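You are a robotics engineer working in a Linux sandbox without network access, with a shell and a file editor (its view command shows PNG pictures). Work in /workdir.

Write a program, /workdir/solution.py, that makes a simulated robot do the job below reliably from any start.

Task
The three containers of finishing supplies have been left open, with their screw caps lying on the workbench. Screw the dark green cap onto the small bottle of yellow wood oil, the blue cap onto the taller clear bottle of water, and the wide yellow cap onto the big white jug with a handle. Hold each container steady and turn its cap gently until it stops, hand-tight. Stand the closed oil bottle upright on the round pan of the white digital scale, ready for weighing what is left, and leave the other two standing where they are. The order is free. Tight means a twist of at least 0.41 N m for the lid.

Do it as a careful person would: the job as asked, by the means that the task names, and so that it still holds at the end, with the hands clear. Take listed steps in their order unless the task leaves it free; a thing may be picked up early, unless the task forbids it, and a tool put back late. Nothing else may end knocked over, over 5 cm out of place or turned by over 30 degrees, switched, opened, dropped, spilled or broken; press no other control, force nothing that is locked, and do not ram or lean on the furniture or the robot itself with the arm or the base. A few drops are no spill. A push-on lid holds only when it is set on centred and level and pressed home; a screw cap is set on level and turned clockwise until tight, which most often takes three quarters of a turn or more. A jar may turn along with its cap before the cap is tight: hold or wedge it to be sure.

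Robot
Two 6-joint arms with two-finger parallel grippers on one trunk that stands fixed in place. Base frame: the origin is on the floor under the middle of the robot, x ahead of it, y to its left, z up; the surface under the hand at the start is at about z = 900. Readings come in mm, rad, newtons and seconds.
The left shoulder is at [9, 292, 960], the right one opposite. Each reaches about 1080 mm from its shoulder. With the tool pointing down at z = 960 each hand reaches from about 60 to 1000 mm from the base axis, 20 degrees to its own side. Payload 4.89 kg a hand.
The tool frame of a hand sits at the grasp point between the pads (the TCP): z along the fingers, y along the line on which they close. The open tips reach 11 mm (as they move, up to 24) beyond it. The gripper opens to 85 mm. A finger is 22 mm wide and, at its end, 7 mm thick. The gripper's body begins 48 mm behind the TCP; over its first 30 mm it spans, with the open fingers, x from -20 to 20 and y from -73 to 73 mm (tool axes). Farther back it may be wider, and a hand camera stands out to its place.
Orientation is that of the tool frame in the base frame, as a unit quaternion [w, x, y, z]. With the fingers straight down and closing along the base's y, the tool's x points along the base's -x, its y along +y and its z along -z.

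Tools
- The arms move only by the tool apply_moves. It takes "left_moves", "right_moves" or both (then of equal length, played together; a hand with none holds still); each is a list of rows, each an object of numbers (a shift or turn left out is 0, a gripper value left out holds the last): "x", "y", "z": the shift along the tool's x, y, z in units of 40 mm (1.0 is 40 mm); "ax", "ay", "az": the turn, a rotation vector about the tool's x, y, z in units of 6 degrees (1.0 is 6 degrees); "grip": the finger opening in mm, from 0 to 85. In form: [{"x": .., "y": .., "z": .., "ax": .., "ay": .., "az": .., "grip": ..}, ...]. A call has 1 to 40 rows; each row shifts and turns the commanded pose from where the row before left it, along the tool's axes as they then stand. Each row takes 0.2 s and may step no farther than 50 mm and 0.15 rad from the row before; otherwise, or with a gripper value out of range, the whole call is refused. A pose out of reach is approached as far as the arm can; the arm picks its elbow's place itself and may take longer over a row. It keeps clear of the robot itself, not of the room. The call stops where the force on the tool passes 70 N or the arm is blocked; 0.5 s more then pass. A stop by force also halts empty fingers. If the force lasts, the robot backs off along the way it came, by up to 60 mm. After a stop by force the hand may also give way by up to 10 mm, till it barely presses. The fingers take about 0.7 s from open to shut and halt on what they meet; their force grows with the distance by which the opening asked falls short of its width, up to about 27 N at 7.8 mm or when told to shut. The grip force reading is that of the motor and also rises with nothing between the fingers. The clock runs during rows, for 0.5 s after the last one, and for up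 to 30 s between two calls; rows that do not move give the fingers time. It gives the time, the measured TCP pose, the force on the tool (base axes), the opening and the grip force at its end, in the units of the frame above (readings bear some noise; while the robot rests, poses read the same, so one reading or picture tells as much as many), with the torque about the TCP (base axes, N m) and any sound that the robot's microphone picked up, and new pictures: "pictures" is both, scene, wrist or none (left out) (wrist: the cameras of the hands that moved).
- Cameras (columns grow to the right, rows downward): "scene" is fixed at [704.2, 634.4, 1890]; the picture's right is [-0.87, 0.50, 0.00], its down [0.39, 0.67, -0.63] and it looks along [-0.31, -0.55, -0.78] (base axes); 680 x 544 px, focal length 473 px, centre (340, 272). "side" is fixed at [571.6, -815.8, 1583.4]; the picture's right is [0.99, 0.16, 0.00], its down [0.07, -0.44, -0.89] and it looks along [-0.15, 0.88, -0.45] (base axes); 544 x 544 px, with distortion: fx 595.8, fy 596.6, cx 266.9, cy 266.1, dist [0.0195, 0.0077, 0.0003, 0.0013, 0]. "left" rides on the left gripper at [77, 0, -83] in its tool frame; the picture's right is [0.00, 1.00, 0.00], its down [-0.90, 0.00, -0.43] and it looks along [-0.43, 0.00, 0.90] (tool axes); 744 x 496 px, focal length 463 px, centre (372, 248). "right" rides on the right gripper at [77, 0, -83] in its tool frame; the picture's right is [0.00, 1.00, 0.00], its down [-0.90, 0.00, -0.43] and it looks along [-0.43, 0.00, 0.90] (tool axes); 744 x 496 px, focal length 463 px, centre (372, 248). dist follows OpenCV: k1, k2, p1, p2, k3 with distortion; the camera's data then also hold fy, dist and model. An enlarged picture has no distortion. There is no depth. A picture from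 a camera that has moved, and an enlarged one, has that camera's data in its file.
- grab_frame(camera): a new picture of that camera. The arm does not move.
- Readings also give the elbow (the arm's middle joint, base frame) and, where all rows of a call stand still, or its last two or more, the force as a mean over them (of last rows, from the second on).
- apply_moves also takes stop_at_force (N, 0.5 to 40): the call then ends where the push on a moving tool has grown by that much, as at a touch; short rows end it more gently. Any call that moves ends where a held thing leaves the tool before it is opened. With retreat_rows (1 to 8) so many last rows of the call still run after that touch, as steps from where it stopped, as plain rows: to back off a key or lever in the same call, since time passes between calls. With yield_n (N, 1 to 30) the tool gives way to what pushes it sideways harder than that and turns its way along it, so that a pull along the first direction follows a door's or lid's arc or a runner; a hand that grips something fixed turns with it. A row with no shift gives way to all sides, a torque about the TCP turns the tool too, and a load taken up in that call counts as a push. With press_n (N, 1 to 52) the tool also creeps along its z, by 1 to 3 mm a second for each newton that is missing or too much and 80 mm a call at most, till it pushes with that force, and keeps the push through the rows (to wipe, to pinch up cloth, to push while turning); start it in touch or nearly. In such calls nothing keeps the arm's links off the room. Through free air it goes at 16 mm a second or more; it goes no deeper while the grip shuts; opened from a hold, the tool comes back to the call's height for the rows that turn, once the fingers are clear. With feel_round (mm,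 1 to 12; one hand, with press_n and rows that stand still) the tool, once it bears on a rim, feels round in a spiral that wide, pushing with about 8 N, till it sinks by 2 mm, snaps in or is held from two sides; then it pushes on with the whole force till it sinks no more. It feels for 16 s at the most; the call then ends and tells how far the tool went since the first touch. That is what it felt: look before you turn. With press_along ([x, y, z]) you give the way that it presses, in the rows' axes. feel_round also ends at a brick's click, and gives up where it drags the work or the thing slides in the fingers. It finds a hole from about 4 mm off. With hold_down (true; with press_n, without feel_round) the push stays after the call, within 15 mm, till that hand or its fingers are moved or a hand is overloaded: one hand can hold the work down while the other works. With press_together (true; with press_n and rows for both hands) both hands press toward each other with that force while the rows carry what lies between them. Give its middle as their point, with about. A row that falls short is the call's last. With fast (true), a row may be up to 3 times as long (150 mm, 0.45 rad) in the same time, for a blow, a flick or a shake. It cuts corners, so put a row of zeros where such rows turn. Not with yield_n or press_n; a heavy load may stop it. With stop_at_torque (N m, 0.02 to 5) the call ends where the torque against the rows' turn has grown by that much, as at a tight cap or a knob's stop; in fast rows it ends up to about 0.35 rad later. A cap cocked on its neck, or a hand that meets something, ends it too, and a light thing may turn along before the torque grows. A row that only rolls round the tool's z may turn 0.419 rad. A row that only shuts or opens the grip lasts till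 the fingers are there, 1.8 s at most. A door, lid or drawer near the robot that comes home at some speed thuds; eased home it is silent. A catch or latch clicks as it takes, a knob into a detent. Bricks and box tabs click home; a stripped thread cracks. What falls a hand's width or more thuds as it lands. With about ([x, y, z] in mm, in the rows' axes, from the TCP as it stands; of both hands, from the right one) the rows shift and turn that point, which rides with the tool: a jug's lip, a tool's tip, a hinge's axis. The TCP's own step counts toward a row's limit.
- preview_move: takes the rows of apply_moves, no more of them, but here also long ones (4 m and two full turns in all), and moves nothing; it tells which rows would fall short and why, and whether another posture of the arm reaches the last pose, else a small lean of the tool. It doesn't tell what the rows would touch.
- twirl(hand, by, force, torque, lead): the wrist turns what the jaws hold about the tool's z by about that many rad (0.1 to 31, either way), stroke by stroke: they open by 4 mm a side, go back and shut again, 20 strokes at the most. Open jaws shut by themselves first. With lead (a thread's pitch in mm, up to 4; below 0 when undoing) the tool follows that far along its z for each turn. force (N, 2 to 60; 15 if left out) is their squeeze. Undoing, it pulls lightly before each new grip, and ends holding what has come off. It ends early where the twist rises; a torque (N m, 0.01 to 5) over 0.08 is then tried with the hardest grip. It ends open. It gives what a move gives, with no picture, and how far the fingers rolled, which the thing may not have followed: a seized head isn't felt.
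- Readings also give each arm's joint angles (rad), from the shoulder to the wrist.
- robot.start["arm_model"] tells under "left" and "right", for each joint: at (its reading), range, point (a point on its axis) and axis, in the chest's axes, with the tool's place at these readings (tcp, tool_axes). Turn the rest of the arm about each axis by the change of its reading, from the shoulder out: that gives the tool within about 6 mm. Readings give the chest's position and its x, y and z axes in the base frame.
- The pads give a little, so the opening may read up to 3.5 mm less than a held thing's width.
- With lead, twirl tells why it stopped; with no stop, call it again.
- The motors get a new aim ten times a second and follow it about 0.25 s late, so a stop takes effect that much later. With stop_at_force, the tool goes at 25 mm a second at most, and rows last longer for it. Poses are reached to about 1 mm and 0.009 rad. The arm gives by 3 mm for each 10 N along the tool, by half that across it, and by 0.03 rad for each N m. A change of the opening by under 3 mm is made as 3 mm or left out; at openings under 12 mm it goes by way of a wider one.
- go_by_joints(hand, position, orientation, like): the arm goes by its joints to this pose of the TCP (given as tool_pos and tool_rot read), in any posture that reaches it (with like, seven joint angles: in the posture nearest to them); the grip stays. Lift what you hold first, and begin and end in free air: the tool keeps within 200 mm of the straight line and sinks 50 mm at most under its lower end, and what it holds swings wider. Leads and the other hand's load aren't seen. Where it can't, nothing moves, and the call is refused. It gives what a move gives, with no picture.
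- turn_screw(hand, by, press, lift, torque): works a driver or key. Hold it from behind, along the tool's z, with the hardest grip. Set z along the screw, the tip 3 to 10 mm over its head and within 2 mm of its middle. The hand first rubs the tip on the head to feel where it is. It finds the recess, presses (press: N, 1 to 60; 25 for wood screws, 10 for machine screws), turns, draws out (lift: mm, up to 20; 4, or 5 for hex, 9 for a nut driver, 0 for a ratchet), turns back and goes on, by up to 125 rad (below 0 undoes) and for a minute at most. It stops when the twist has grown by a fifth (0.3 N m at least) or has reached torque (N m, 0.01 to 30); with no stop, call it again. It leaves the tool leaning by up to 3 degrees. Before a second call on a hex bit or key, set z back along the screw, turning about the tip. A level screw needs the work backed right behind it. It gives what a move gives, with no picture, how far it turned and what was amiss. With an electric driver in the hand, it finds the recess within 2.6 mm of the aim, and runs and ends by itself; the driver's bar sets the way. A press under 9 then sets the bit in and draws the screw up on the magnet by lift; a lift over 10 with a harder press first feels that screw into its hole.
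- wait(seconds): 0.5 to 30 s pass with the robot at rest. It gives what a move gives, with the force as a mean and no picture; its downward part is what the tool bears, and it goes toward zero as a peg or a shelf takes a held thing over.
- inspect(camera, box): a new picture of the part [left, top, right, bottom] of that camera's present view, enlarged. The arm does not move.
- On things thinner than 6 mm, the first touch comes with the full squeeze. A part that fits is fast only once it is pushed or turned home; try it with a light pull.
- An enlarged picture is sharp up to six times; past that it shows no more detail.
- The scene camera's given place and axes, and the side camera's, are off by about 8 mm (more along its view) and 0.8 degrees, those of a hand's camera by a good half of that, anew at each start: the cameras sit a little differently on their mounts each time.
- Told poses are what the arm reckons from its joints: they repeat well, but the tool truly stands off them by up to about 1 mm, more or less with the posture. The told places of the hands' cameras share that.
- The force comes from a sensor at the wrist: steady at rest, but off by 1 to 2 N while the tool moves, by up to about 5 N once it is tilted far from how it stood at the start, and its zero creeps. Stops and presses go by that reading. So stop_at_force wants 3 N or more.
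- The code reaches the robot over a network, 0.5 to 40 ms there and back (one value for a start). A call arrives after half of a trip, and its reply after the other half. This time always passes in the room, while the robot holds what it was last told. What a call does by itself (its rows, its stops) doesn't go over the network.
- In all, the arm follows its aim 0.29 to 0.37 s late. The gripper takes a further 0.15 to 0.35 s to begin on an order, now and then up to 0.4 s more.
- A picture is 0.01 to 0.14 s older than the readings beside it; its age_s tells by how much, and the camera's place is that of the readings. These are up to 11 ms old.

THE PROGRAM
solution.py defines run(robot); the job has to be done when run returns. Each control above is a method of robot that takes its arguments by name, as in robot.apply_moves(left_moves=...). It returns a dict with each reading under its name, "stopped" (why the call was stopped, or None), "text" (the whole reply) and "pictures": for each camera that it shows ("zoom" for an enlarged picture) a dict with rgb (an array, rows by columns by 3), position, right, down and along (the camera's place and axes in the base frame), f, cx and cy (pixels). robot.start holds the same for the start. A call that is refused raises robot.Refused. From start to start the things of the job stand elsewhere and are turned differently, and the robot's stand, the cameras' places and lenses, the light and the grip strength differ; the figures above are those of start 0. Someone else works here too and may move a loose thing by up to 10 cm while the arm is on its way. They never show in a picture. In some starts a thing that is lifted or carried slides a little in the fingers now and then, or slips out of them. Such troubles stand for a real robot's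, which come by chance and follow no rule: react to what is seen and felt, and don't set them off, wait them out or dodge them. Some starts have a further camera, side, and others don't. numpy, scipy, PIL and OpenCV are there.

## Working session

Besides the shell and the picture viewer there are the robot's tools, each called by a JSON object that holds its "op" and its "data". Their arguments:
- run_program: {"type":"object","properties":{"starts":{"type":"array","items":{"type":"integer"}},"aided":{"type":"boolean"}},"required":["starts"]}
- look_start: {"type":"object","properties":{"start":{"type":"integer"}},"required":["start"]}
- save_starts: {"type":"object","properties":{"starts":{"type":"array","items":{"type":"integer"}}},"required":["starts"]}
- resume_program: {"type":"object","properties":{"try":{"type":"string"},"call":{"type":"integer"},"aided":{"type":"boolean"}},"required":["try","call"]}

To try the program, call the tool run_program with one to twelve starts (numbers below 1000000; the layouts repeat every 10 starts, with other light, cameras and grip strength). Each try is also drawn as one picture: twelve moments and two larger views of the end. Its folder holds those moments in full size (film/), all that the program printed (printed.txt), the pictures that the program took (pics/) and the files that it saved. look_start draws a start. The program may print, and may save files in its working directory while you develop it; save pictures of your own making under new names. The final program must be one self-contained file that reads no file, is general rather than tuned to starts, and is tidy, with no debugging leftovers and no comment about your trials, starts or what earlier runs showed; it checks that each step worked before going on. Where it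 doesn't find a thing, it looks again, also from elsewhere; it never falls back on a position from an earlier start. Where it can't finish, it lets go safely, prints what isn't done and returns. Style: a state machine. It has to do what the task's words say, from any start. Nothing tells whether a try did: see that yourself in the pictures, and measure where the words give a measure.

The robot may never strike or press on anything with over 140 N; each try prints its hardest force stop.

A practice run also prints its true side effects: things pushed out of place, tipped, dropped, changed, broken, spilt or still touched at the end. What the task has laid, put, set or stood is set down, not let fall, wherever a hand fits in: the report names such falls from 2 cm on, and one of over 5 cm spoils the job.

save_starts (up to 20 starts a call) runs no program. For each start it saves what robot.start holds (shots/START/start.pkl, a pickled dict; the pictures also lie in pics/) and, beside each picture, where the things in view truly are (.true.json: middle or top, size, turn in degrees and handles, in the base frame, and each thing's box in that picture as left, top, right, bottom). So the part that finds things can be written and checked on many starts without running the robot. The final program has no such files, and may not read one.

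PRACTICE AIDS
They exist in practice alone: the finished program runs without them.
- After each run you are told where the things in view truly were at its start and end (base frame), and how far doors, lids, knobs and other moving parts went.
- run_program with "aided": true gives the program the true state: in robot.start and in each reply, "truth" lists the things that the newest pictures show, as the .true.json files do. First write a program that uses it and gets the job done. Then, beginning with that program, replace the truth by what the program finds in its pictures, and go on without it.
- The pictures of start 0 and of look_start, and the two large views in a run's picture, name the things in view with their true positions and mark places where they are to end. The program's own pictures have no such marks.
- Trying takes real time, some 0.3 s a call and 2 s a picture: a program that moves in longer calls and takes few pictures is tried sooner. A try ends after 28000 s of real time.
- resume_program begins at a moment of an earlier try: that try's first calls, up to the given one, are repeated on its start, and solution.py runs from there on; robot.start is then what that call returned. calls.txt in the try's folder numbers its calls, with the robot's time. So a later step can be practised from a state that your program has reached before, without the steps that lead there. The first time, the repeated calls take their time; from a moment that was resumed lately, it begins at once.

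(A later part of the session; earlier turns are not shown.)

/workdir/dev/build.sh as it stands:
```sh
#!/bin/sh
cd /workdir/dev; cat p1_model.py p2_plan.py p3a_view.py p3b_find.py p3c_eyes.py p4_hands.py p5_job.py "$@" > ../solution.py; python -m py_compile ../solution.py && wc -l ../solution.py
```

{"op": "run_program", "data": {"starts": [120,125], "aided": true}}

```text
start 120: the program ran to its end; ended at 760 s after 534 calls; force stops 0; side effects: none; picture: runs/031_start120/film.png
truly, at the start (base frame, mm): bottle of wood oil middle [439.0, 78.0, 974.0], turned 128.0 degrees; bottle of clean water middle [426.0, -52.0, 994.0], turned -126.0 degrees; deionised water jug middle [477.0, -200.0, 1034.0], turned 176.0 degrees; scale pan top [782.0, 291.0, 937.0], turned -90.0 degrees; lid middle [330.0, 270.0, 908.0], turned -90.0 degrees; lid middle [300.0, 50.0, 908.0], turned -90.0 degrees
truly, at the end (base frame, mm): bottle of wood oil middle [784.0, 292.0, 1012.0], turned 36.0 degrees; bottle of clean water middle [424.0, -51.0, 994.0], turned -135.0 degrees; deionised water jug middle [477.0, -200.0, 1034.0], turned 176.0 degrees; scale pan top [782.0, 291.0, 937.0], turned -90.0 degrees; lid middle [477.0, -200.0, 1160.0], turned 59.0 degrees; lid middle [424.0, -51.0, 1083.0], turned 8.0 degrees
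truly, parts that move: blue scale tare button slides from 0 (shut) to 2 (open) mm: -0 at the start, -0 to -0 on the way, -0 at the end; pink scale power button slides from 0 (shut) to 2 (open) mm: -0 at the start, -0 to -0 on the way, -0 at the end
Setback in tighten: the dark green cap binds too soon
   turned 255
The dark green cap is on the oil bottle: turned by 292 degrees, to 0.61 N m.
Setback in tighten: the blue cap binds too soon
   turned 253
The blue cap is on the water bottle: turned by 292 degrees, to 0.60 N m.
Setback in tighten: the yellow cap binds too soon
   turned 250
The yellow cap is on the jug: turned by 289 degrees, to 0.96 N m.
Done: all three caps are tight and the oil bottle stands on the scale.
cpu 28 s, real 824 s, 63 pictures, 471 moves, clock 760

start 125: the program ran to its end; ended at 840 s after 571 calls; force stops 0; side effects: none; picture: runs/031_start125/film.png
truly, at the start (base frame, mm): bottle of wood oil middle [614.0, 328.0, 974.0], turned -3.0 degrees; bottle of clean water middle [565.0, 103.0, 994.0], turned 38.0 degrees; deionised water jug middle [527.0, -344.0, 1034.0], turned -22.0 degrees; scale pan top [882.0, 341.0, 937.0], turned -90.0 degrees; lid middle [400.0, 100.0, 908.0], turned -90.0 degrees
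truly, at the end (base frame, mm): bottle of wood oil middle [882.0, 343.0, 1012.0], turned -136.0 degrees; bottle of clean water middle [563.0, 104.0, 994.0], turned 35.0 degrees; deionised water jug middle [527.0, -344.0, 1034.0], turned -22.0 degrees; scale pan top [882.0, 341.0, 937.0], turned -90.0 degrees; lid middle [527.0, -344.0, 1160.0], turned -7.0 degrees; lid middle [563.0, 104.0, 1083.0], turned 34.0 degrees
truly, parts that move: pink scale power button slides from 0 (shut) to 2 (open) mm: -0 at the start, -0 to -0 on the way, -0 at the end; blue scale tare button slides from 0 (shut) to 2 (open) mm: -0 at the start, -0 to -0 on the way, -0 at the end
Setback in tighten: the dark green cap binds too soon
   turned 256
The dark green cap is on the oil bottle: turned by 289 degrees, to 0.77 N m.
Setback in tighten: the blue cap binds too soon
   turned 255
The blue cap is on the water bottle: turned by 289 degrees, to 0.62 N m.
Setback in tighten: the yellow cap binds too soon
   turned 250
The yellow cap is on the jug: turned by 341 degrees, to 0.94 N m.
Done: all three caps are tight and the oil bottle stands on the scale.
cpu 38 s, real 911 s, 76 pictures, 495 moves, clock 840
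```

```bash
cd /workdir/dev; ./build.sh; cp ../solution.py bak/solution_final_candidate.py; grep -n -i "truth\|pickle\|open(\|debug\|development\|start [0-9]\|trial run\|TODO" ../solution.py; sed -n 16,30p ../solution.py; grep -n "#" ../solution.py | grep -v "^[0-9]*:# ---" | sed 's/.*# //' | tr '\n' '|' | fold -w 220; echo; md5sum ../solution.py
```

```text
1744 ../solution.py
992:def looks_open(view, cap, centre, near):
1012:        return -near if looks_open(view, cap, centre, near) else near
from scipy.spatial.transform import Rotation

HANDS = ("left", "right")
UP = np.array([0.0, 0.0, 1.0])
BENCH = 900.0
OPEN = 85.0
TIGHT = 0.41      # the least twist of a tight cap (N m)
FIRM = 0.18       # from this twist on, a cap is in the last part of its thread
LEAST_TURN = 150  # degrees; a cap that gets firm sooner is cocked
THREAD = 3.3      # how far a cap sinks as it is screwed down
CAP_GRASP = 25.5  # height of the TCP over the rim of a cap that it holds
TOP_UP, ON_SIDE, TOP_DOWN = range(3)  # how a cap lies, in quarter turns from the right way up


class Setback(Exception):
the least twist of a tight cap (N m)|from this twist on, a cap is in the last part of its thread|degrees; a cap that gets firm sooner is cocked|how far a cap sinks as it is screwed down|height of the TCP over the rim of 
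a cap that it holds|how a cap lies, in quarter turns from the right way up|how far it sinks over the neck before the thread takes|a twist (N m) that only the thread's end stop gives|whether it may have slipped or slid, a
nd so may lie any way up|on its side, its top faces toward yaw|on its side, that way once it is known from a close look or from laying it down|from the neck to the upright bar of a handle|whether its cap is on the neck|h
ow far that has been turned there (degrees)|and what it has been tightened to (N m)|where each part begins among an arm's spheres|Swinging outward any farther would bring the shoulder to the bench's edge, and bending, th
e hand to its wrist.|clearance for travelling|least clearance for slow, straight moves|how far a hand rises to be clear of a neck and its cap|leaves room for a bottle that slides in the fingers|leans of the fingers on a 
cap, in degrees|how far behind and above a thing to look from|the opening while it holds; 0 for a press with shut fingers|how the cap then lies|places where things have stood|of the logarithms of red, green and blue, for
 a shade in which it stands out|by how much it usually does so|a match this good counts anywhere; half as good, only where the thing was last seen|its least and greatest tint|the second is blind to brightness|its free ya
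w flatters the fit|the state from which the job goes on after a setback|the one being worked on|the plan for it; None while its cap is only being moved or turned over|the hands that could turn its cap|how its cap is take
n|whether the turning hand is down at the container's neck|the hold on the container, from the moment that the hand closes in|where the oil bottle is to be stood|the poses that lift it onto the scale|whether the oil bott
le is off the bench|whether something was not where it should be, and has not been looked for since|---- looking|---- holding a container|---- states|
a62383107e1a3c75cde66c4e9470a741  ../solution.py
```

{"op": "run_program", "data": {"starts": [130,131,132,133,134,135,136,137,138,139,140,141], "aided": false}}

```text
start 130: the program ran to its end; ended at 582 s after 424 calls; force stops 0; side effects: none; picture: runs/032_start130/film.png
truly, at the start (base frame, mm): bottle of wood oil middle [439.0, 78.0, 974.0], turned 128.0 degrees; bottle of clean water middle [426.0, -52.0, 994.0], turned -126.0 degrees; deionised water jug middle [477.0, -200.0, 1034.0], turned 176.0 degrees; scale pan top [782.0, 291.0, 937.0], turned -90.0 degrees; lid middle [300.0, 50.0, 908.0], turned -90.0 degrees; lid middle [330.0, 270.0, 908.0], turned -90.0 degrees
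truly, at the end (base frame, mm): bottle of wood oil middle [783.0, 290.0, 1012.0], turned 42.0 degrees; bottle of clean water middle [426.0, -53.0, 994.0], turned -136.0 degrees; deionised water jug middle [476.0, -201.0, 1034.0], turned 176.0 degrees; scale pan top [782.0, 291.0, 937.0], turned -90.0 degrees; lid middle [476.0, -201.0, 1160.0], turned 56.0 degrees; lid middle [426.0, -53.0, 1083.0], turned 6.0 degrees
truly, parts that move: blue scale tare button slides from 0 (shut) to 2 (open) mm: -0 at the start, -0 to -0 on the way, -0 at the end; pink scale power button slides from 0 (shut) to 2 (open) mm: -0 at the start, -0 to -0 on the way, -0 at the end
The dark green cap is on the oil bottle: turned by 277 degrees, to 0.61 N m.
The blue cap is on the water bottle: turned by 297 degrees, to 0.59 N m.
The yellow cap is on the jug: turned by 284 degrees, to 0.96 N m.
Done: all three caps are tight and the oil bottle stands on the scale.

start 131: the program ran to its end; ended at 580 s after 391 calls; force stops 0; side effects: none; picture: runs/032_start131/film.png
truly, at the start (base frame, mm): bottle of wood oil middle [353.0, 191.0, 974.0], turned 96.0 degrees; bottle of clean water middle [475.0, 116.0, 994.0], turned 102.0 degrees; deionised water jug middle [508.0, -83.0, 1034.0], turned -149.0 degrees; scale pan top [832.0, 341.0, 937.0], turned -90.0 degrees
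truly, at the end (base frame, mm): bottle of wood oil middle [831.0, 340.0, 1012.0], turned -34.0 degrees; bottle of clean water middle [476.0, 114.0, 994.0], turned 103.0 degrees; deionised water jug middle [509.0, -83.0, 1034.0], turned -150.0 degrees; scale pan top [832.0, 341.0, 937.0], turned -90.0 degrees; lid middle [509.0, -83.0, 1160.0], turned 36.0 degrees; lid middle [476.0, 114.0, 1083.0], turned 25.0 degrees
truly, parts that move: blue scale tare button slides from 0 (shut) to 2 (open) mm: -0 at the start, -0 to -0 on the way, -0 at the end; pink scale power button slides from 0 (shut) to 2 (open) mm: -0 at the start, -0 to -0 on the way, -0 at the end
The dark green cap is on the oil bottle: turned by 272 degrees, to 0.59 N m.
The blue cap is on the water bottle: turned by 272 degrees, to 0.77 N m.
The yellow cap is on the jug: turned by 273 degrees, to 1.10 N m.
Done: all three caps are tight and the oil bottle stands on the scale.

start 132: the program ran to its end; ended at 661 s after 453 calls; force stops 0; side effects: none; picture: runs/032_start132/film.png
truly, at the start (base frame, mm): bottle of wood oil middle [540.0, 230.0, 974.0], turned -98.0 degrees; bottle of clean water middle [668.0, 22.0, 994.0], turned 43.0 degrees; deionised water jug middle [663.0, -377.0, 1034.0], turned 51.0 degrees; scale pan top [832.0, 291.0, 937.0], turned -90.0 degrees; lid middle [380.0, 270.0, 908.0], turned -90.0 degrees; lid middle [350.0, 50.0, 908.0], turned -90.0 degrees; lid middle [350.0, -200.0, 911.0], turned -90.0 degrees
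truly, at the end (base frame, mm): bottle of wood oil middle [831.0, 293.0, 1012.0], turned 115.0 degrees; bottle of clean water middle [668.0, 22.0, 994.0], turned 43.0 degrees; deionised water jug middle [662.0, -377.0, 1034.0], turned 50.0 degrees; scale pan top [832.0, 291.0, 937.0], turned -90.0 degrees; lid middle [662.0, -377.0, 1160.0], turned 36.0 degrees
truly, parts that move: pink scale power button slides from 0 (shut) to 2 (open) mm: -0 at the start, -0 to -0 on the way, -0 at the end; blue scale tare button slides from 0 (shut) to 2 (open) mm: -0 at the start, -0 to -0 on the way, -0 at the end
The dark green cap is on the oil bottle: turned by 290 degrees, to 0.59 N m.
The blue cap is on the water bottle: turned by 288 degrees, to 0.59 N m.
The yellow cap is on the jug: turned by 284 degrees, to 0.94 N m.
Done: all three caps are tight and the oil bottle stands on the scale.

start 133: the program ran to its end; ended at 630 s after 419 calls; force stops 0; side effects: none; picture: runs/032_start133/film.png
truly, at the start (base frame, mm): bottle of wood oil middle [612.0, 231.0, 974.0], turned 119.0 degrees; bottle of clean water middle [399.0, 132.0, 994.0], turned -70.0 degrees; deionised water jug middle [521.0, -404.0, 1034.0], turned -168.0 degrees; scale pan top [882.0, 291.0, 937.0], turned -90.0 degrees; lid middle [400.0, -200.0, 911.0], turned -90.0 degrees; lid middle [400.0, 50.0, 908.0], turned -90.0 degrees; lid middle [430.0, 270.0, 908.0], turned -90.0 degrees
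truly, at the end (base frame, mm): bottle of wood oil middle [879.0, 291.0, 1012.0], turned 91.0 degrees; bottle of clean water middle [399.0, 131.0, 994.0], turned -66.0 degrees; deionised water jug middle [521.0, -404.0, 1034.0], turned -169.0 degrees; scale pan top [882.0, 291.0, 937.0], turned -90.0 degrees; lid middle [521.0, -404.0, 1160.0], turned 30.0 degrees; lid middle [399.0, 131.0, 1083.0], turned 146.0 degrees
truly, parts that move: blue scale tare button slides from 0 (shut) to 2 (open) mm: -0 at the start, -0 to -0 on the way, -0 at the end; pink scale power button slides from 0 (shut) to 2 (open) mm: -0 at the start, -0 to -0 on the way, -0 at the end
The dark green cap is on the oil bottle: turned by 275 degrees, to 0.62 N m.
The blue cap is on the water bottle: turned by 281 degrees, to 0.62 N m.
The yellow cap is on the jug: turned by 282 degrees, to 0.94 N m.
Done: all three caps are tight and the oil bottle stands on the scale.

start 134: the program ran to its end; ended at 576 s after 401 calls; force stops 0; side effects: none; picture: runs/032_start134/film.png
truly, at the start (base frame, mm): bottle of wood oil middle [423.0, 120.0, 974.0], turned -78.0 degrees; bottle of clean water middle [504.0, -68.0, 994.0], turned -20.0 degrees; deionised water jug middle [467.0, -396.0, 1034.0], turned -104.0 degrees; scale pan top [832.0, 291.0, 937.0], turned -90.0 degrees; lid middle [350.0, -200.0, 911.0], turned -90.0 degrees; lid middle [350.0, 50.0, 908.0], turned -90.0 degrees; lid middle [380.0, 270.0, 908.0], turned -90.0 degrees
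truly, at the end (base frame, mm): bottle of wood oil middle [834.0, 291.0, 1012.0], turned -169.0 degrees; bottle of clean water middle [502.0, -67.0, 994.0], turned -25.0 degrees; deionised water jug middle [466.0, -396.0, 1034.0], turned -105.0 degrees; scale pan top [832.0, 291.0, 937.0], turned -90.0 degrees; lid middle [466.0, -396.0, 1160.0], turned 28.0 degrees; lid middle [502.0, -67.0, 1083.0], turned 20.0 degrees
truly, parts that move: blue scale tare button slides from 0 (shut) to 2 (open) mm: -0 at the start, -0 to -0 on the way, -0 at the end; pink scale power button slides from 0 (shut) to 2 (open) mm: -0 at the start, -0 to -0 on the way, -0 at the end
The dark green cap is on the oil bottle: turned by 275 degrees, to 0.61 N m.
The blue cap is on the water bottle: turned by 278 degrees, to 0.61 N m.
The yellow cap is on the jug: turned by 283 degrees, to 0.95 N m.
Done: all three caps are tight and the oil bottle stands on the scale.

start 135: the program ran to its end; ended at 663 s after 436 calls; force stops 0; side effects: none; picture: runs/032_start135/film.png
truly, at the start (base frame, mm): bottle of wood oil middle [614.0, 328.0, 974.0], turned -3.0 degrees; bottle of clean water middle [565.0, 103.0, 994.0], turned 38.0 degrees; deionised water jug middle [527.0, -344.0, 1034.0], turned -22.0 degrees; scale pan top [881.0, 342.0, 937.0], turned -90.0 degrees; lid middle [400.0, -150.0, 911.0], turned -90.0 degrees; lid middle [430.0, 320.0, 908.0], turned -90.0 degrees
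truly, at the end (base frame, mm): bottle of wood oil middle [881.0, 340.0, 1012.0], turned -141.0 degrees; bottle of clean water middle [566.0, 101.0, 994.0], turned 36.0 degrees; deionised water jug middle [527.0, -344.0, 1034.0], turned -22.0 degrees; scale pan top [881.0, 342.0, 937.0], turned -90.0 degrees; lid middle [527.0, -344.0, 1160.0], turned 39.0 degrees; lid middle [566.0, 101.0, 1083.0], turned 34.0 degrees
truly, parts that move: blue scale tare button slides from 0 (shut) to 2 (open) mm: -0 at the start, -0 to -0 on the way, -0 at the end; pink scale power button slides from 0 (shut) to 2 (open) mm: -0 at the start, -0 to -0 on the way, -0 at the end
The dark green cap is on the oil bottle: turned by 273 degrees, to 0.60 N m.
Setback in lift_onto_scale: the left hand did not get through: stopped in row 4 (left hand): the held thing left the tool; the commanded pose is now the measured one
The blue cap is on the water bottle: turned by 273 degrees, to 0.69 N m.
The yellow cap is on the jug: turned by 270 degrees, to 1.04 N m.
Done: all three caps are tight and the oil bottle stands on the scale.

start 136: the program ran to its end; ended at 870 s after 558 calls; force stops 0; side effects: none; picture: runs/032_start136/film.png
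truly, at the start (base frame, mm): bottle of wood oil middle [590.0, 164.0, 974.0], turned -17.0 degrees; bottle of clean water middle [626.0, -103.0, 994.0], turned -174.0 degrees; deionised water jug middle [565.0, -378.0, 1034.0], turned -166.0 degrees; scale pan top [882.0, 341.0, 937.0], turned -90.0 degrees; lid middle [400.0, -150.0, 911.0], turned -90.0 degrees; lid middle [400.0, 100.0, 908.0], turned -90.0 degrees; lid middle [430.0, 320.0, 908.0], turned -90.0 degrees
truly, at the end (base frame, mm): bottle of wood oil middle [885.0, 341.0, 1012.0], turned 115.0 degrees; bottle of clean water middle [626.0, -103.0, 994.0], turned -174.0 degrees; deionised water jug middle [565.0, -378.0, 1034.0], turned -167.0 degrees; scale pan top [882.0, 341.0, 937.0], turned -90.0 degrees; lid middle [565.0, -378.0, 1160.0], turned 36.0 degrees
truly, parts that move: blue scale tare button slides from 0 (shut) to 2 (open) mm: -0 at the start, -0 to -0 on the way, -0 at the end; pink scale power button slides from 0 (shut) to 2 (open) mm: -0 at the start, -0 to -0 on the way, -0 at the end
Setback in steady_container: the right arm did not get through: stopped in row 17 (right hand): the held thing left the tool; the commanded pose is now the measured one
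Setback in put_cap_down: the left arm did not get through: stopped in row 14 (left hand): the held thing left the tool; the commanded pose is now the measured one
The dark green cap is on the oil bottle: turned by 272 degrees, to 0.61 N m.
The blue cap is on the water bottle: turned by 272 degrees, to 0.74 N m.
The yellow cap is on the jug: turned by 271 degrees, to 0.98 N m.
Done: all three caps are tight and the oil bottle stands on the scale.

start 137: the program ran to its end; ended at 609 s after 408 calls; force stops 0; side effects: none; picture: runs/032_start137/film.png
truly, at the start (base frame, mm): bottle of wood oil middle [610.0, 127.0, 974.0], turned 16.0 degrees; bottle of clean water middle [534.0, -153.0, 994.0], turned 102.0 degrees; deionised water jug middle [501.0, -361.0, 1034.0], turned 58.0 degrees; scale pan top [781.0, 292.0, 937.0], turned -90.0 degrees
truly, at the end (base frame, mm): bottle of wood oil middle [781.0, 291.0, 1012.0], turned 106.0 degrees; bottle of clean water middle [533.0, -152.0, 994.0], turned 101.0 degrees; deionised water jug middle [500.0, -360.0, 1034.0], turned 56.0 degrees; scale pan top [781.0, 292.0, 937.0], turned -90.0 degrees; lid middle [500.0, -360.0, 1160.0], turned 15.0 degrees; lid middle [533.0, -152.0, 1083.0], turned 34.0 degrees
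truly, parts that move: blue scale tare button slides from 0 (shut) to 2 (open) mm: -0 at the start, -0 to -0 on the way, -0 at the end; pink scale power button slides from 0 (shut) to 2 (open) mm: -0 at the start, -0 to -0 on the way, -0 at the end
The dark green cap is on the oil bottle: turned by 272 degrees, to 0.70 N m.
The blue cap is on the water bottle: turned by 278 degrees, to 0.62 N m.
Setback in fetch_cap: the right hand did not get through: stopped in row 6 (right hand): the held thing left the tool; the commanded pose is now the measured one
The yellow cap is on the jug: turned by 273 degrees, to 1.18 N m.
Done: all three caps are tight and the oil bottle stands on the scale.

start 138: the program ran to its end; ended at 570 s after 409 calls; force stops 0; side effects: none; picture: runs/032_start138/film.png
truly, at the start (base frame, mm): bottle of wood oil middle [496.0, 68.0, 974.0], turned 57.0 degrees; bottle of clean water middle [605.0, 85.0, 994.0], turned 135.0 degrees; deionised water jug middle [580.0, -242.0, 1034.0], turned 113.0 degrees; scale pan top [832.0, 291.0, 937.0], turned -90.0 degrees; lid middle [350.0, -200.0, 911.0], turned -90.0 degrees; lid middle [350.0, 50.0, 908.0], turned -90.0 degrees; lid middle [380.0, 270.0, 908.0], turned -90.0 degrees
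truly, at the end (base frame, mm): bottle of wood oil middle [831.0, 291.0, 1012.0], turned 82.0 degrees; bottle of clean water middle [601.0, 81.0, 994.0], turned 126.0 degrees; deionised water jug middle [576.0, -242.0, 1034.0], turned 108.0 degrees; scale pan top [832.0, 291.0, 937.0], turned -90.0 degrees; lid middle [576.0, -242.0, 1160.0], turned 48.0 degrees
truly, parts that move: blue scale tare button slides from 0 (shut) to 2 (open) mm: -0 at the start, -0 to -0 on the way, -0 at the end; pink scale power button slides from 0 (shut) to 2 (open) mm: -0 at the start, -0 to -0 on the way, -0 at the end
The dark green cap is on the oil bottle: turned by 272 degrees, to 0.65 N m.
The blue cap is on the water bottle: turned by 289 degrees, to 0.63 N m.
The yellow cap is on the jug: turned by 284 degrees, to 0.97 N m.
Done: all three caps are tight and the oil bottle stands on the scale.

start 139: the program ran to its end; ended at 585 s after 393 calls; force stops 0; side effects: none; picture: runs/032_start139/film.png
truly, at the start (base frame, mm): bottle of wood oil middle [633.0, 139.0, 974.0], turned -169.0 degrees; bottle of clean water middle [462.0, -38.0, 994.0], turned -40.0 degrees; deionised water jug middle [539.0, -267.0, 1034.0], turned -102.0 degrees; scale pan top [882.0, 291.0, 937.0], turned -90.0 degrees; lid middle [400.0, -200.0, 911.0], turned -90.0 degrees; lid middle [430.0, 270.0, 908.0], turned -90.0 degrees; lid middle [400.0, 50.0, 908.0], turned -90.0 degrees
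truly, at the end (base frame, mm): bottle of wood oil middle [884.0, 290.0, 1012.0], turned -76.0 degrees; bottle of clean water middle [463.0, -39.0, 994.0], turned -40.0 degrees; deionised water jug middle [539.0, -268.0, 1034.0], turned -102.0 degrees; scale pan top [882.0, 291.0, 937.0], turned -90.0 degrees; lid middle [539.0, -268.0, 1160.0], turned 49.0 degrees; lid middle [463.0, -39.0, 1083.0], turned -13.0 degrees
truly, parts that move: blue scale tare button slides from 0 (shut) to 2 (open) mm: -0 at the start, -0 to -0 on the way, -0 at the end; pink scale power button slides from 0 (shut) to 2 (open) mm: -0 at the start, -0 to -0 on the way, -0 at the end
The dark green cap is on the oil bottle: turned by 273 degrees, to 0.64 N m.
The blue cap is on the water bottle: turned by 274 degrees, to 0.62 N m.
The yellow cap is on the jug: turned by 270 degrees, to 0.99 N m.
Done: all three caps are tight and the oil bottle stands on the scale.

start 140: the program ran to its end; ended at 587 s after 413 calls; force stops 0; side effects: none; picture: runs/032_start140/film.png
truly, at the start (base frame, mm): bottle of wood oil middle [439.0, 78.0, 974.0], turned 128.0 degrees; bottle of clean water middle [426.0, -52.0, 994.0], turned -126.0 degrees; deionised water jug middle [477.0, -200.0, 1034.0], turned 176.0 degrees; scale pan top [782.0, 291.0, 937.0], turned -90.0 degrees; lid middle [300.0, -200.0, 911.0], turned -90.0 degrees
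truly, at the end (base frame, mm): bottle of wood oil middle [780.0, 293.0, 1012.0], turned 38.0 degrees; bottle of clean water middle [424.0, -54.0, 994.0], turned -134.0 degrees; deionised water jug middle [477.0, -200.0, 1034.0], turned 176.0 degrees; scale pan top [782.0, 291.0, 937.0], turned -90.0 degrees; lid middle [477.0, -200.0, 1160.0], turned 56.0 degrees; lid middle [424.0, -54.0, 1083.0], turned 7.0 degrees
truly, parts that move: blue scale tare button slides from 0 (shut) to 2 (open) mm: -0 at the start, -0 to -0 on the way, -0 at the end; pink scale power button slides from 0 (shut) to 2 (open) mm: -0 at the start, -0 to -0 on the way, -0 at the end
The dark green cap is on the oil bottle: turned by 277 degrees, to 0.60 N m.
The blue cap is on the water bottle: turned by 294 degrees, to 0.59 N m.
The yellow cap is on the jug: turned by 282 degrees, to 0.98 N m.
Done: all three caps are tight and the oil bottle stands on the scale.

start 141: the program ran to its end; ended at 605 s after 393 calls; force stops 0; side effects: none; picture: runs/032_start141/film.png
truly, at the start (base frame, mm): bottle of wood oil middle [353.0, 191.0, 974.0], turned 97.0 degrees; bottle of clean water middle [475.0, 116.0, 994.0], turned 102.0 degrees; deionised water jug middle [508.0, -83.0, 1034.0], turned -149.0 degrees; scale pan top [832.0, 341.0, 937.0], turned -90.0 degrees; lid middle [380.0, 320.0, 908.0], turned -90.0 degrees; lid middle [350.0, -150.0, 911.0], turned -90.0 degrees
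truly, at the end (base frame, mm): bottle of wood oil middle [834.0, 340.0, 1012.0], turned -35.0 degrees; bottle of clean water middle [474.0, 116.0, 994.0], turned 102.0 degrees; deionised water jug middle [507.0, -83.0, 1034.0], turned -151.0 degrees; scale pan top [832.0, 341.0, 937.0], turned -90.0 degrees; lid middle [507.0, -83.0, 1160.0], turned 37.0 degrees; lid middle [474.0, 116.0, 1083.0], turned 41.0 degrees
truly, parts that move: blue scale tare button slides from 0 (shut) to 2 (open) mm: -0 at the start, -0 to -0 on the way, -0 at the end; pink scale power button slides from 0 (shut) to 2 (open) mm: -0 at the start, -0 to -0 on the way, -0 at the end
The dark green cap is on the oil bottle: turned by 272 degrees, to 0.73 N m.
The blue cap is on the water bottle: turned by 272 degrees, to 0.66 N m.
The yellow cap is on the jug: turned by 275 degrees, to 1.03 N m.
Done: all three caps are tight and the oil bottle stands on the scale.
```

```bash
cd /workdir; md5sum solution.py dev/bak/solution_final_candidate.py; ls runs | tail -20; ls runs/032_start135 runs/032_start135/film
```

```text
a62383107e1a3c75cde66c4e9470a741  solution.py
a62383107e1a3c75cde66c4e9470a741  dev/bak/solution_final_candidate.py
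030_start116
030_start117
030_start118
030_start119
030_start75
030_start83
031_start120
031_start125
032_start130
032_start131
032_start132
032_start133
032_start134
032_start135
032_start136
032_start137
032_start138
032_start139
032_start140
032_start141
runs/032_start135:
calls.txt
film
film.png
pics
printed.txt
solution.py

runs/032_start135/film:
00_0s.png
01_25s.png
02_65s.png
03_87s.png
04_111s.png
05_160s.png
06_201s.png
07_289s.png
08_358s.png
09_446s.png
10_618s.png
11_663s.png
```

```bash
cd /workdir; mkdir -p dev/tmp; python3 - <<'E'
from PIL import Image, ImageDraw
import glob
ims=[]
for s in range(130,142):
    f=sorted(glob.glob(f'runs/032_start{s}/film/11_*.png'))[0]
    im=Image.open(f).convert('RGB'); print(s,f,im.size, Image.open(f'runs/032_start{s}/film.png').size)
    ImageDraw.Draw(im).text((5,5),str(s),fill=(255,0,0))
    ims.append(im)
w,h=ims[0].size
for k in range(2):
    M=Image.new('RGB',(w*3,h*2))
    for i,im in enumerate(ims[k*6:k*6+6]): M.paste(im,((i%3)*w,(i//3)*h))
    M.save(f'dev/tmp/m{k}.png')
E
```

```text
130 runs/032_start130/film/11_582s.png (640, 400) (1280, 1000)
131 runs/032_start131/film/11_580s.png (640, 400) (1280, 1000)
132 runs/032_start132/film/11_661s.png (640, 400) (1280, 1000)
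133 runs/032_start133/film/11_630s.png (640, 400) (1280, 1000)
134 runs/032_start134/film/11_576s.png (640, 400) (1280, 1000)
135 runs/032_start135/film/11_663s.png (640, 400) (1280, 1000)
136 runs/032_start136/film/11_870s.png (640, 400) (1280, 1000)
137 runs/032_start137/film/11_609s.png (640, 400) (1280, 1000)
138 runs/032_start138/film/11_570s.png (640, 400) (1280, 1000)
139 runs/032_start139/film/11_585s.png (640, 400) (1280, 1000)
140 runs/032_start140/film/11_587s.png (640, 400) (1280, 1000)
141 runs/032_start141/film/11_605s.png (640, 400) (1280, 1000)
```

View /workdir/runs/032_start135/film.png

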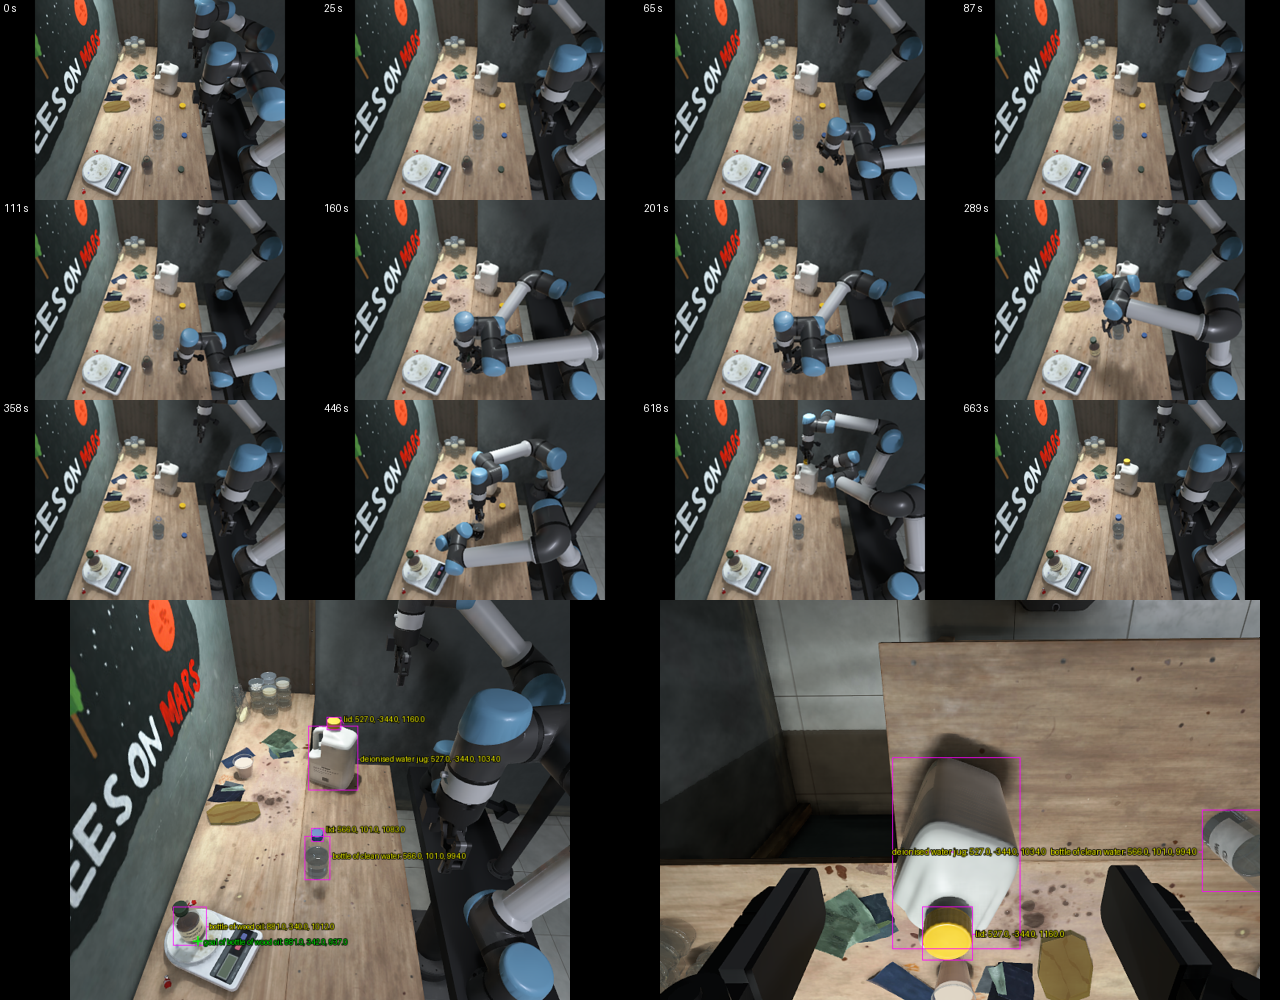

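View /workdir/dev/tmp/m0.png

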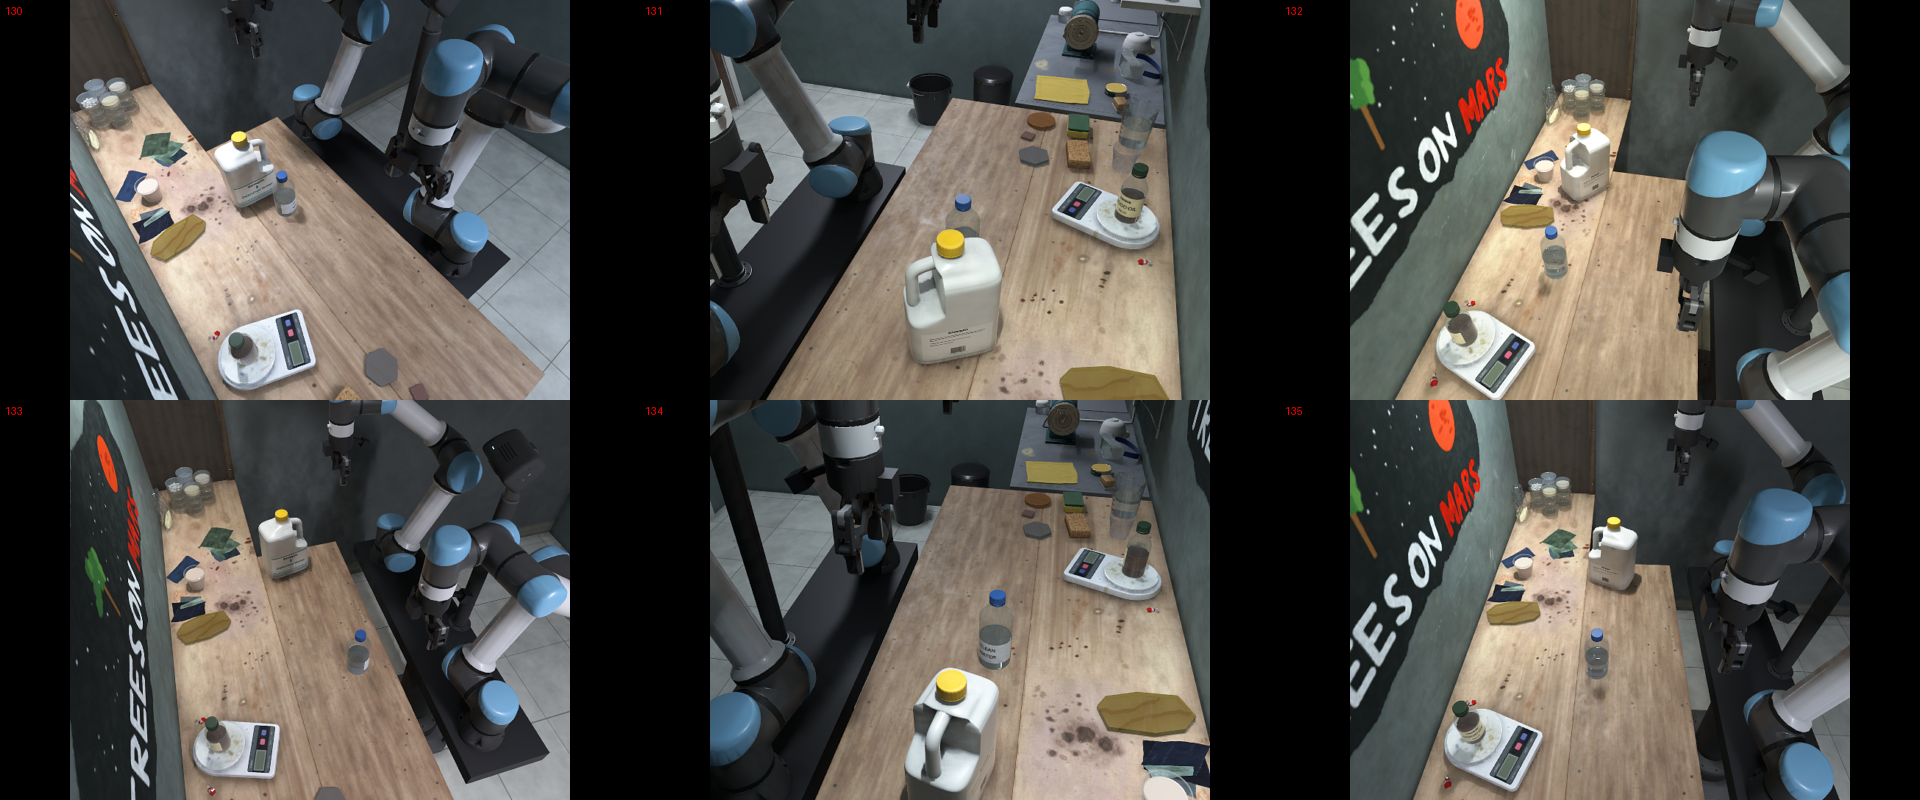

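View /workdir/dev/tmp/m1.png

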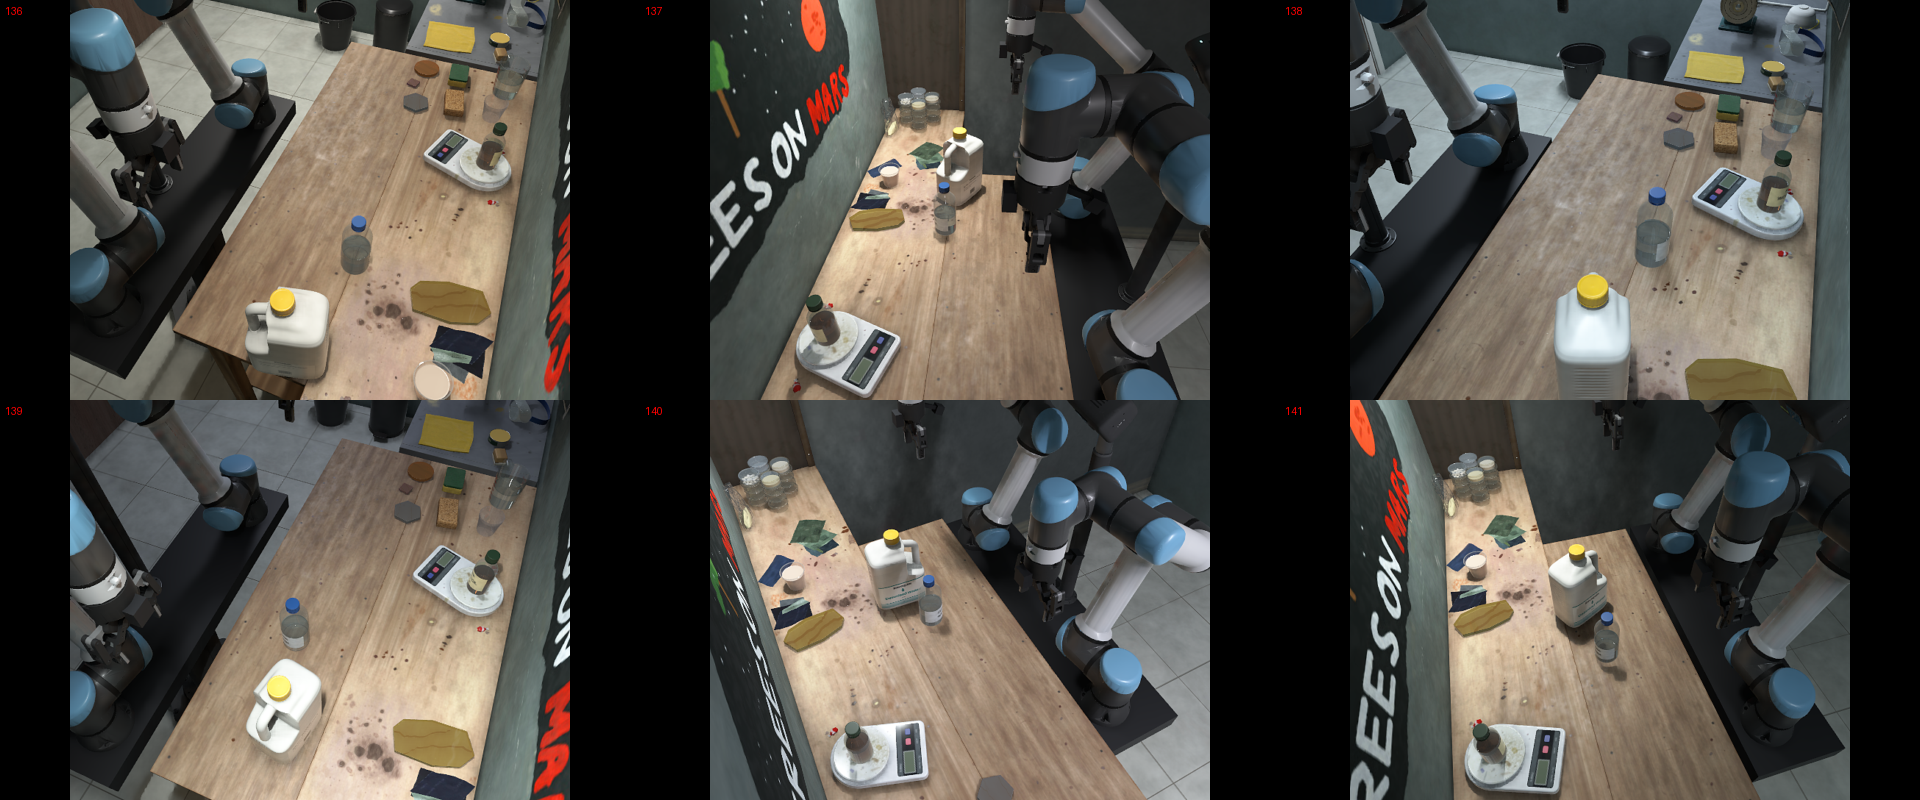

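```bash
cd /workdir; for s in 130 131 132 133 134 135 136 137 138 139 140 141; do echo "== $s"; cat runs/032_start$s/printed.txt | cut -c1-200; done
```

```text
== 130
The dark green cap is on the oil bottle: turned by 277 degrees, to 0.61 N m.
The blue cap is on the water bottle: turned by 297 degrees, to 0.59 N m.
The yellow cap is on the jug: turned by 284 degrees, to 0.96 N m.
Done: all three caps are tight and the oil bottle stands on the scale.
== 131
The dark green cap is on the oil bottle: turned by 272 degrees, to 0.59 N m.
The blue cap is on the water bottle: turned by 272 degrees, to 0.77 N m.
The yellow cap is on the jug: turned by 273 degrees, to 1.10 N m.
Done: all three caps are tight and the oil bottle stands on the scale.
== 132
The dark green cap is on the oil bottle: turned by 290 degrees, to 0.59 N m.
The blue cap is on the water bottle: turned by 288 degrees, to 0.59 N m.
The yellow cap is on the jug: turned by 284 degrees, to 0.94 N m.
Done: all three caps are tight and the oil bottle stands on the scale.
== 133
The dark green cap is on the oil bottle: turned by 275 degrees, to 0.62 N m.
The blue cap is on the water bottle: turned by 281 degrees, to 0.62 N m.
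The yellow cap is on the jug: turned by 282 degrees, to 0.94 N m.
Done: all three caps are tight and the oil bottle stands on the scale.
== 134
The dark green cap is on the oil bottle: turned by 275 degrees, to 0.61 N m.
The blue cap is on the water bottle: turned by 278 degrees, to 0.61 N m.
The yellow cap is on the jug: turned by 283 degrees, to 0.95 N m.
Done: all three caps are tight and the oil bottle stands on the scale.
== 135
The dark green cap is on the oil bottle: turned by 273 degrees, to 0.60 N m.
Setback in lift_onto_scale: the left hand did not get through: stopped in row 4 (left hand): the held thing left the tool; the commanded pose is now the measured one
The blue cap is on the water bottle: turned by 273 degrees, to 0.69 N m.
The yellow cap is on the jug: turned by 270 degrees, to 1.04 N m.
Done: all three caps are tight and the oil bottle stands on the scale.
== 136
Setback in steady_container: the right arm did not get through: stopped in row 17 (right hand): the held thing left the tool; the commanded pose is now the measured one
Setback in put_cap_down: the left arm did not get through: stopped in row 14 (left hand): the held thing left the tool; the commanded pose is now the measured one
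The dark green cap is on the oil bottle: turned by 272 degrees, to 0.61 N m.
The blue cap is on the water bottle: turned by 272 degrees, to 0.74 N m.
The yellow cap is on the jug: turned by 271 degrees, to 0.98 N m.
Done: all three caps are tight and the oil bottle stands on the scale.
== 137
The dark green cap is on the oil bottle: turned by 272 degrees, to 0.70 N m.
The blue cap is on the water bottle: turned by 278 degrees, to 0.62 N m.
Setback in fetch_cap: the right hand did not get through: stopped in row 6 (right hand): the held thing left the tool; the commanded pose is now the measured one
The yellow cap is on the jug: turned by 273 degrees, to 1.18 N m.
Done: all three caps are tight and the oil bottle stands on the scale.
== 138
The dark green cap is on the oil bottle: turned by 272 degrees, to 0.65 N m.
The blue cap is on the water bottle: turned by 289 degrees, to 0.63 N m.
The yellow cap is on the jug: turned by 284 degrees, to 0.97 N m.
Done: all three caps are tight and the oil bottle stands on the scale.
== 139
The dark green cap is on the oil bottle: turned by 273 degrees, to 0.64 N m.
The blue cap is on the water bottle: turned by 274 degrees, to 0.62 N m.
The yellow cap is on the jug: turned by 270 degrees, to 0.99 N m.
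Done: all three caps are tight and the oil bottle stands on the scale.
== 140
The dark green cap is on the oil bottle: turned by 277 degrees, to 0.60 N m.
The blue cap is on the water bottle: turned by 294 degrees, to 0.59 N m.
The yellow cap is on the jug: turned by 282 degrees, to 0.98 N m.
Done: all three caps are tight and the oil bottle stands on the scale.
== 141
The dark green cap is on the oil bottle: turned by 272 degrees, to 0.73 N m.
The blue cap is on the water bottle: turned by 272 degrees, to 0.66 N m.
The yellow cap is on the jug: turned by 275 degrees, to 1.03 N m.
Done: all three caps are tight and the oil bottle stands on the scale.
```

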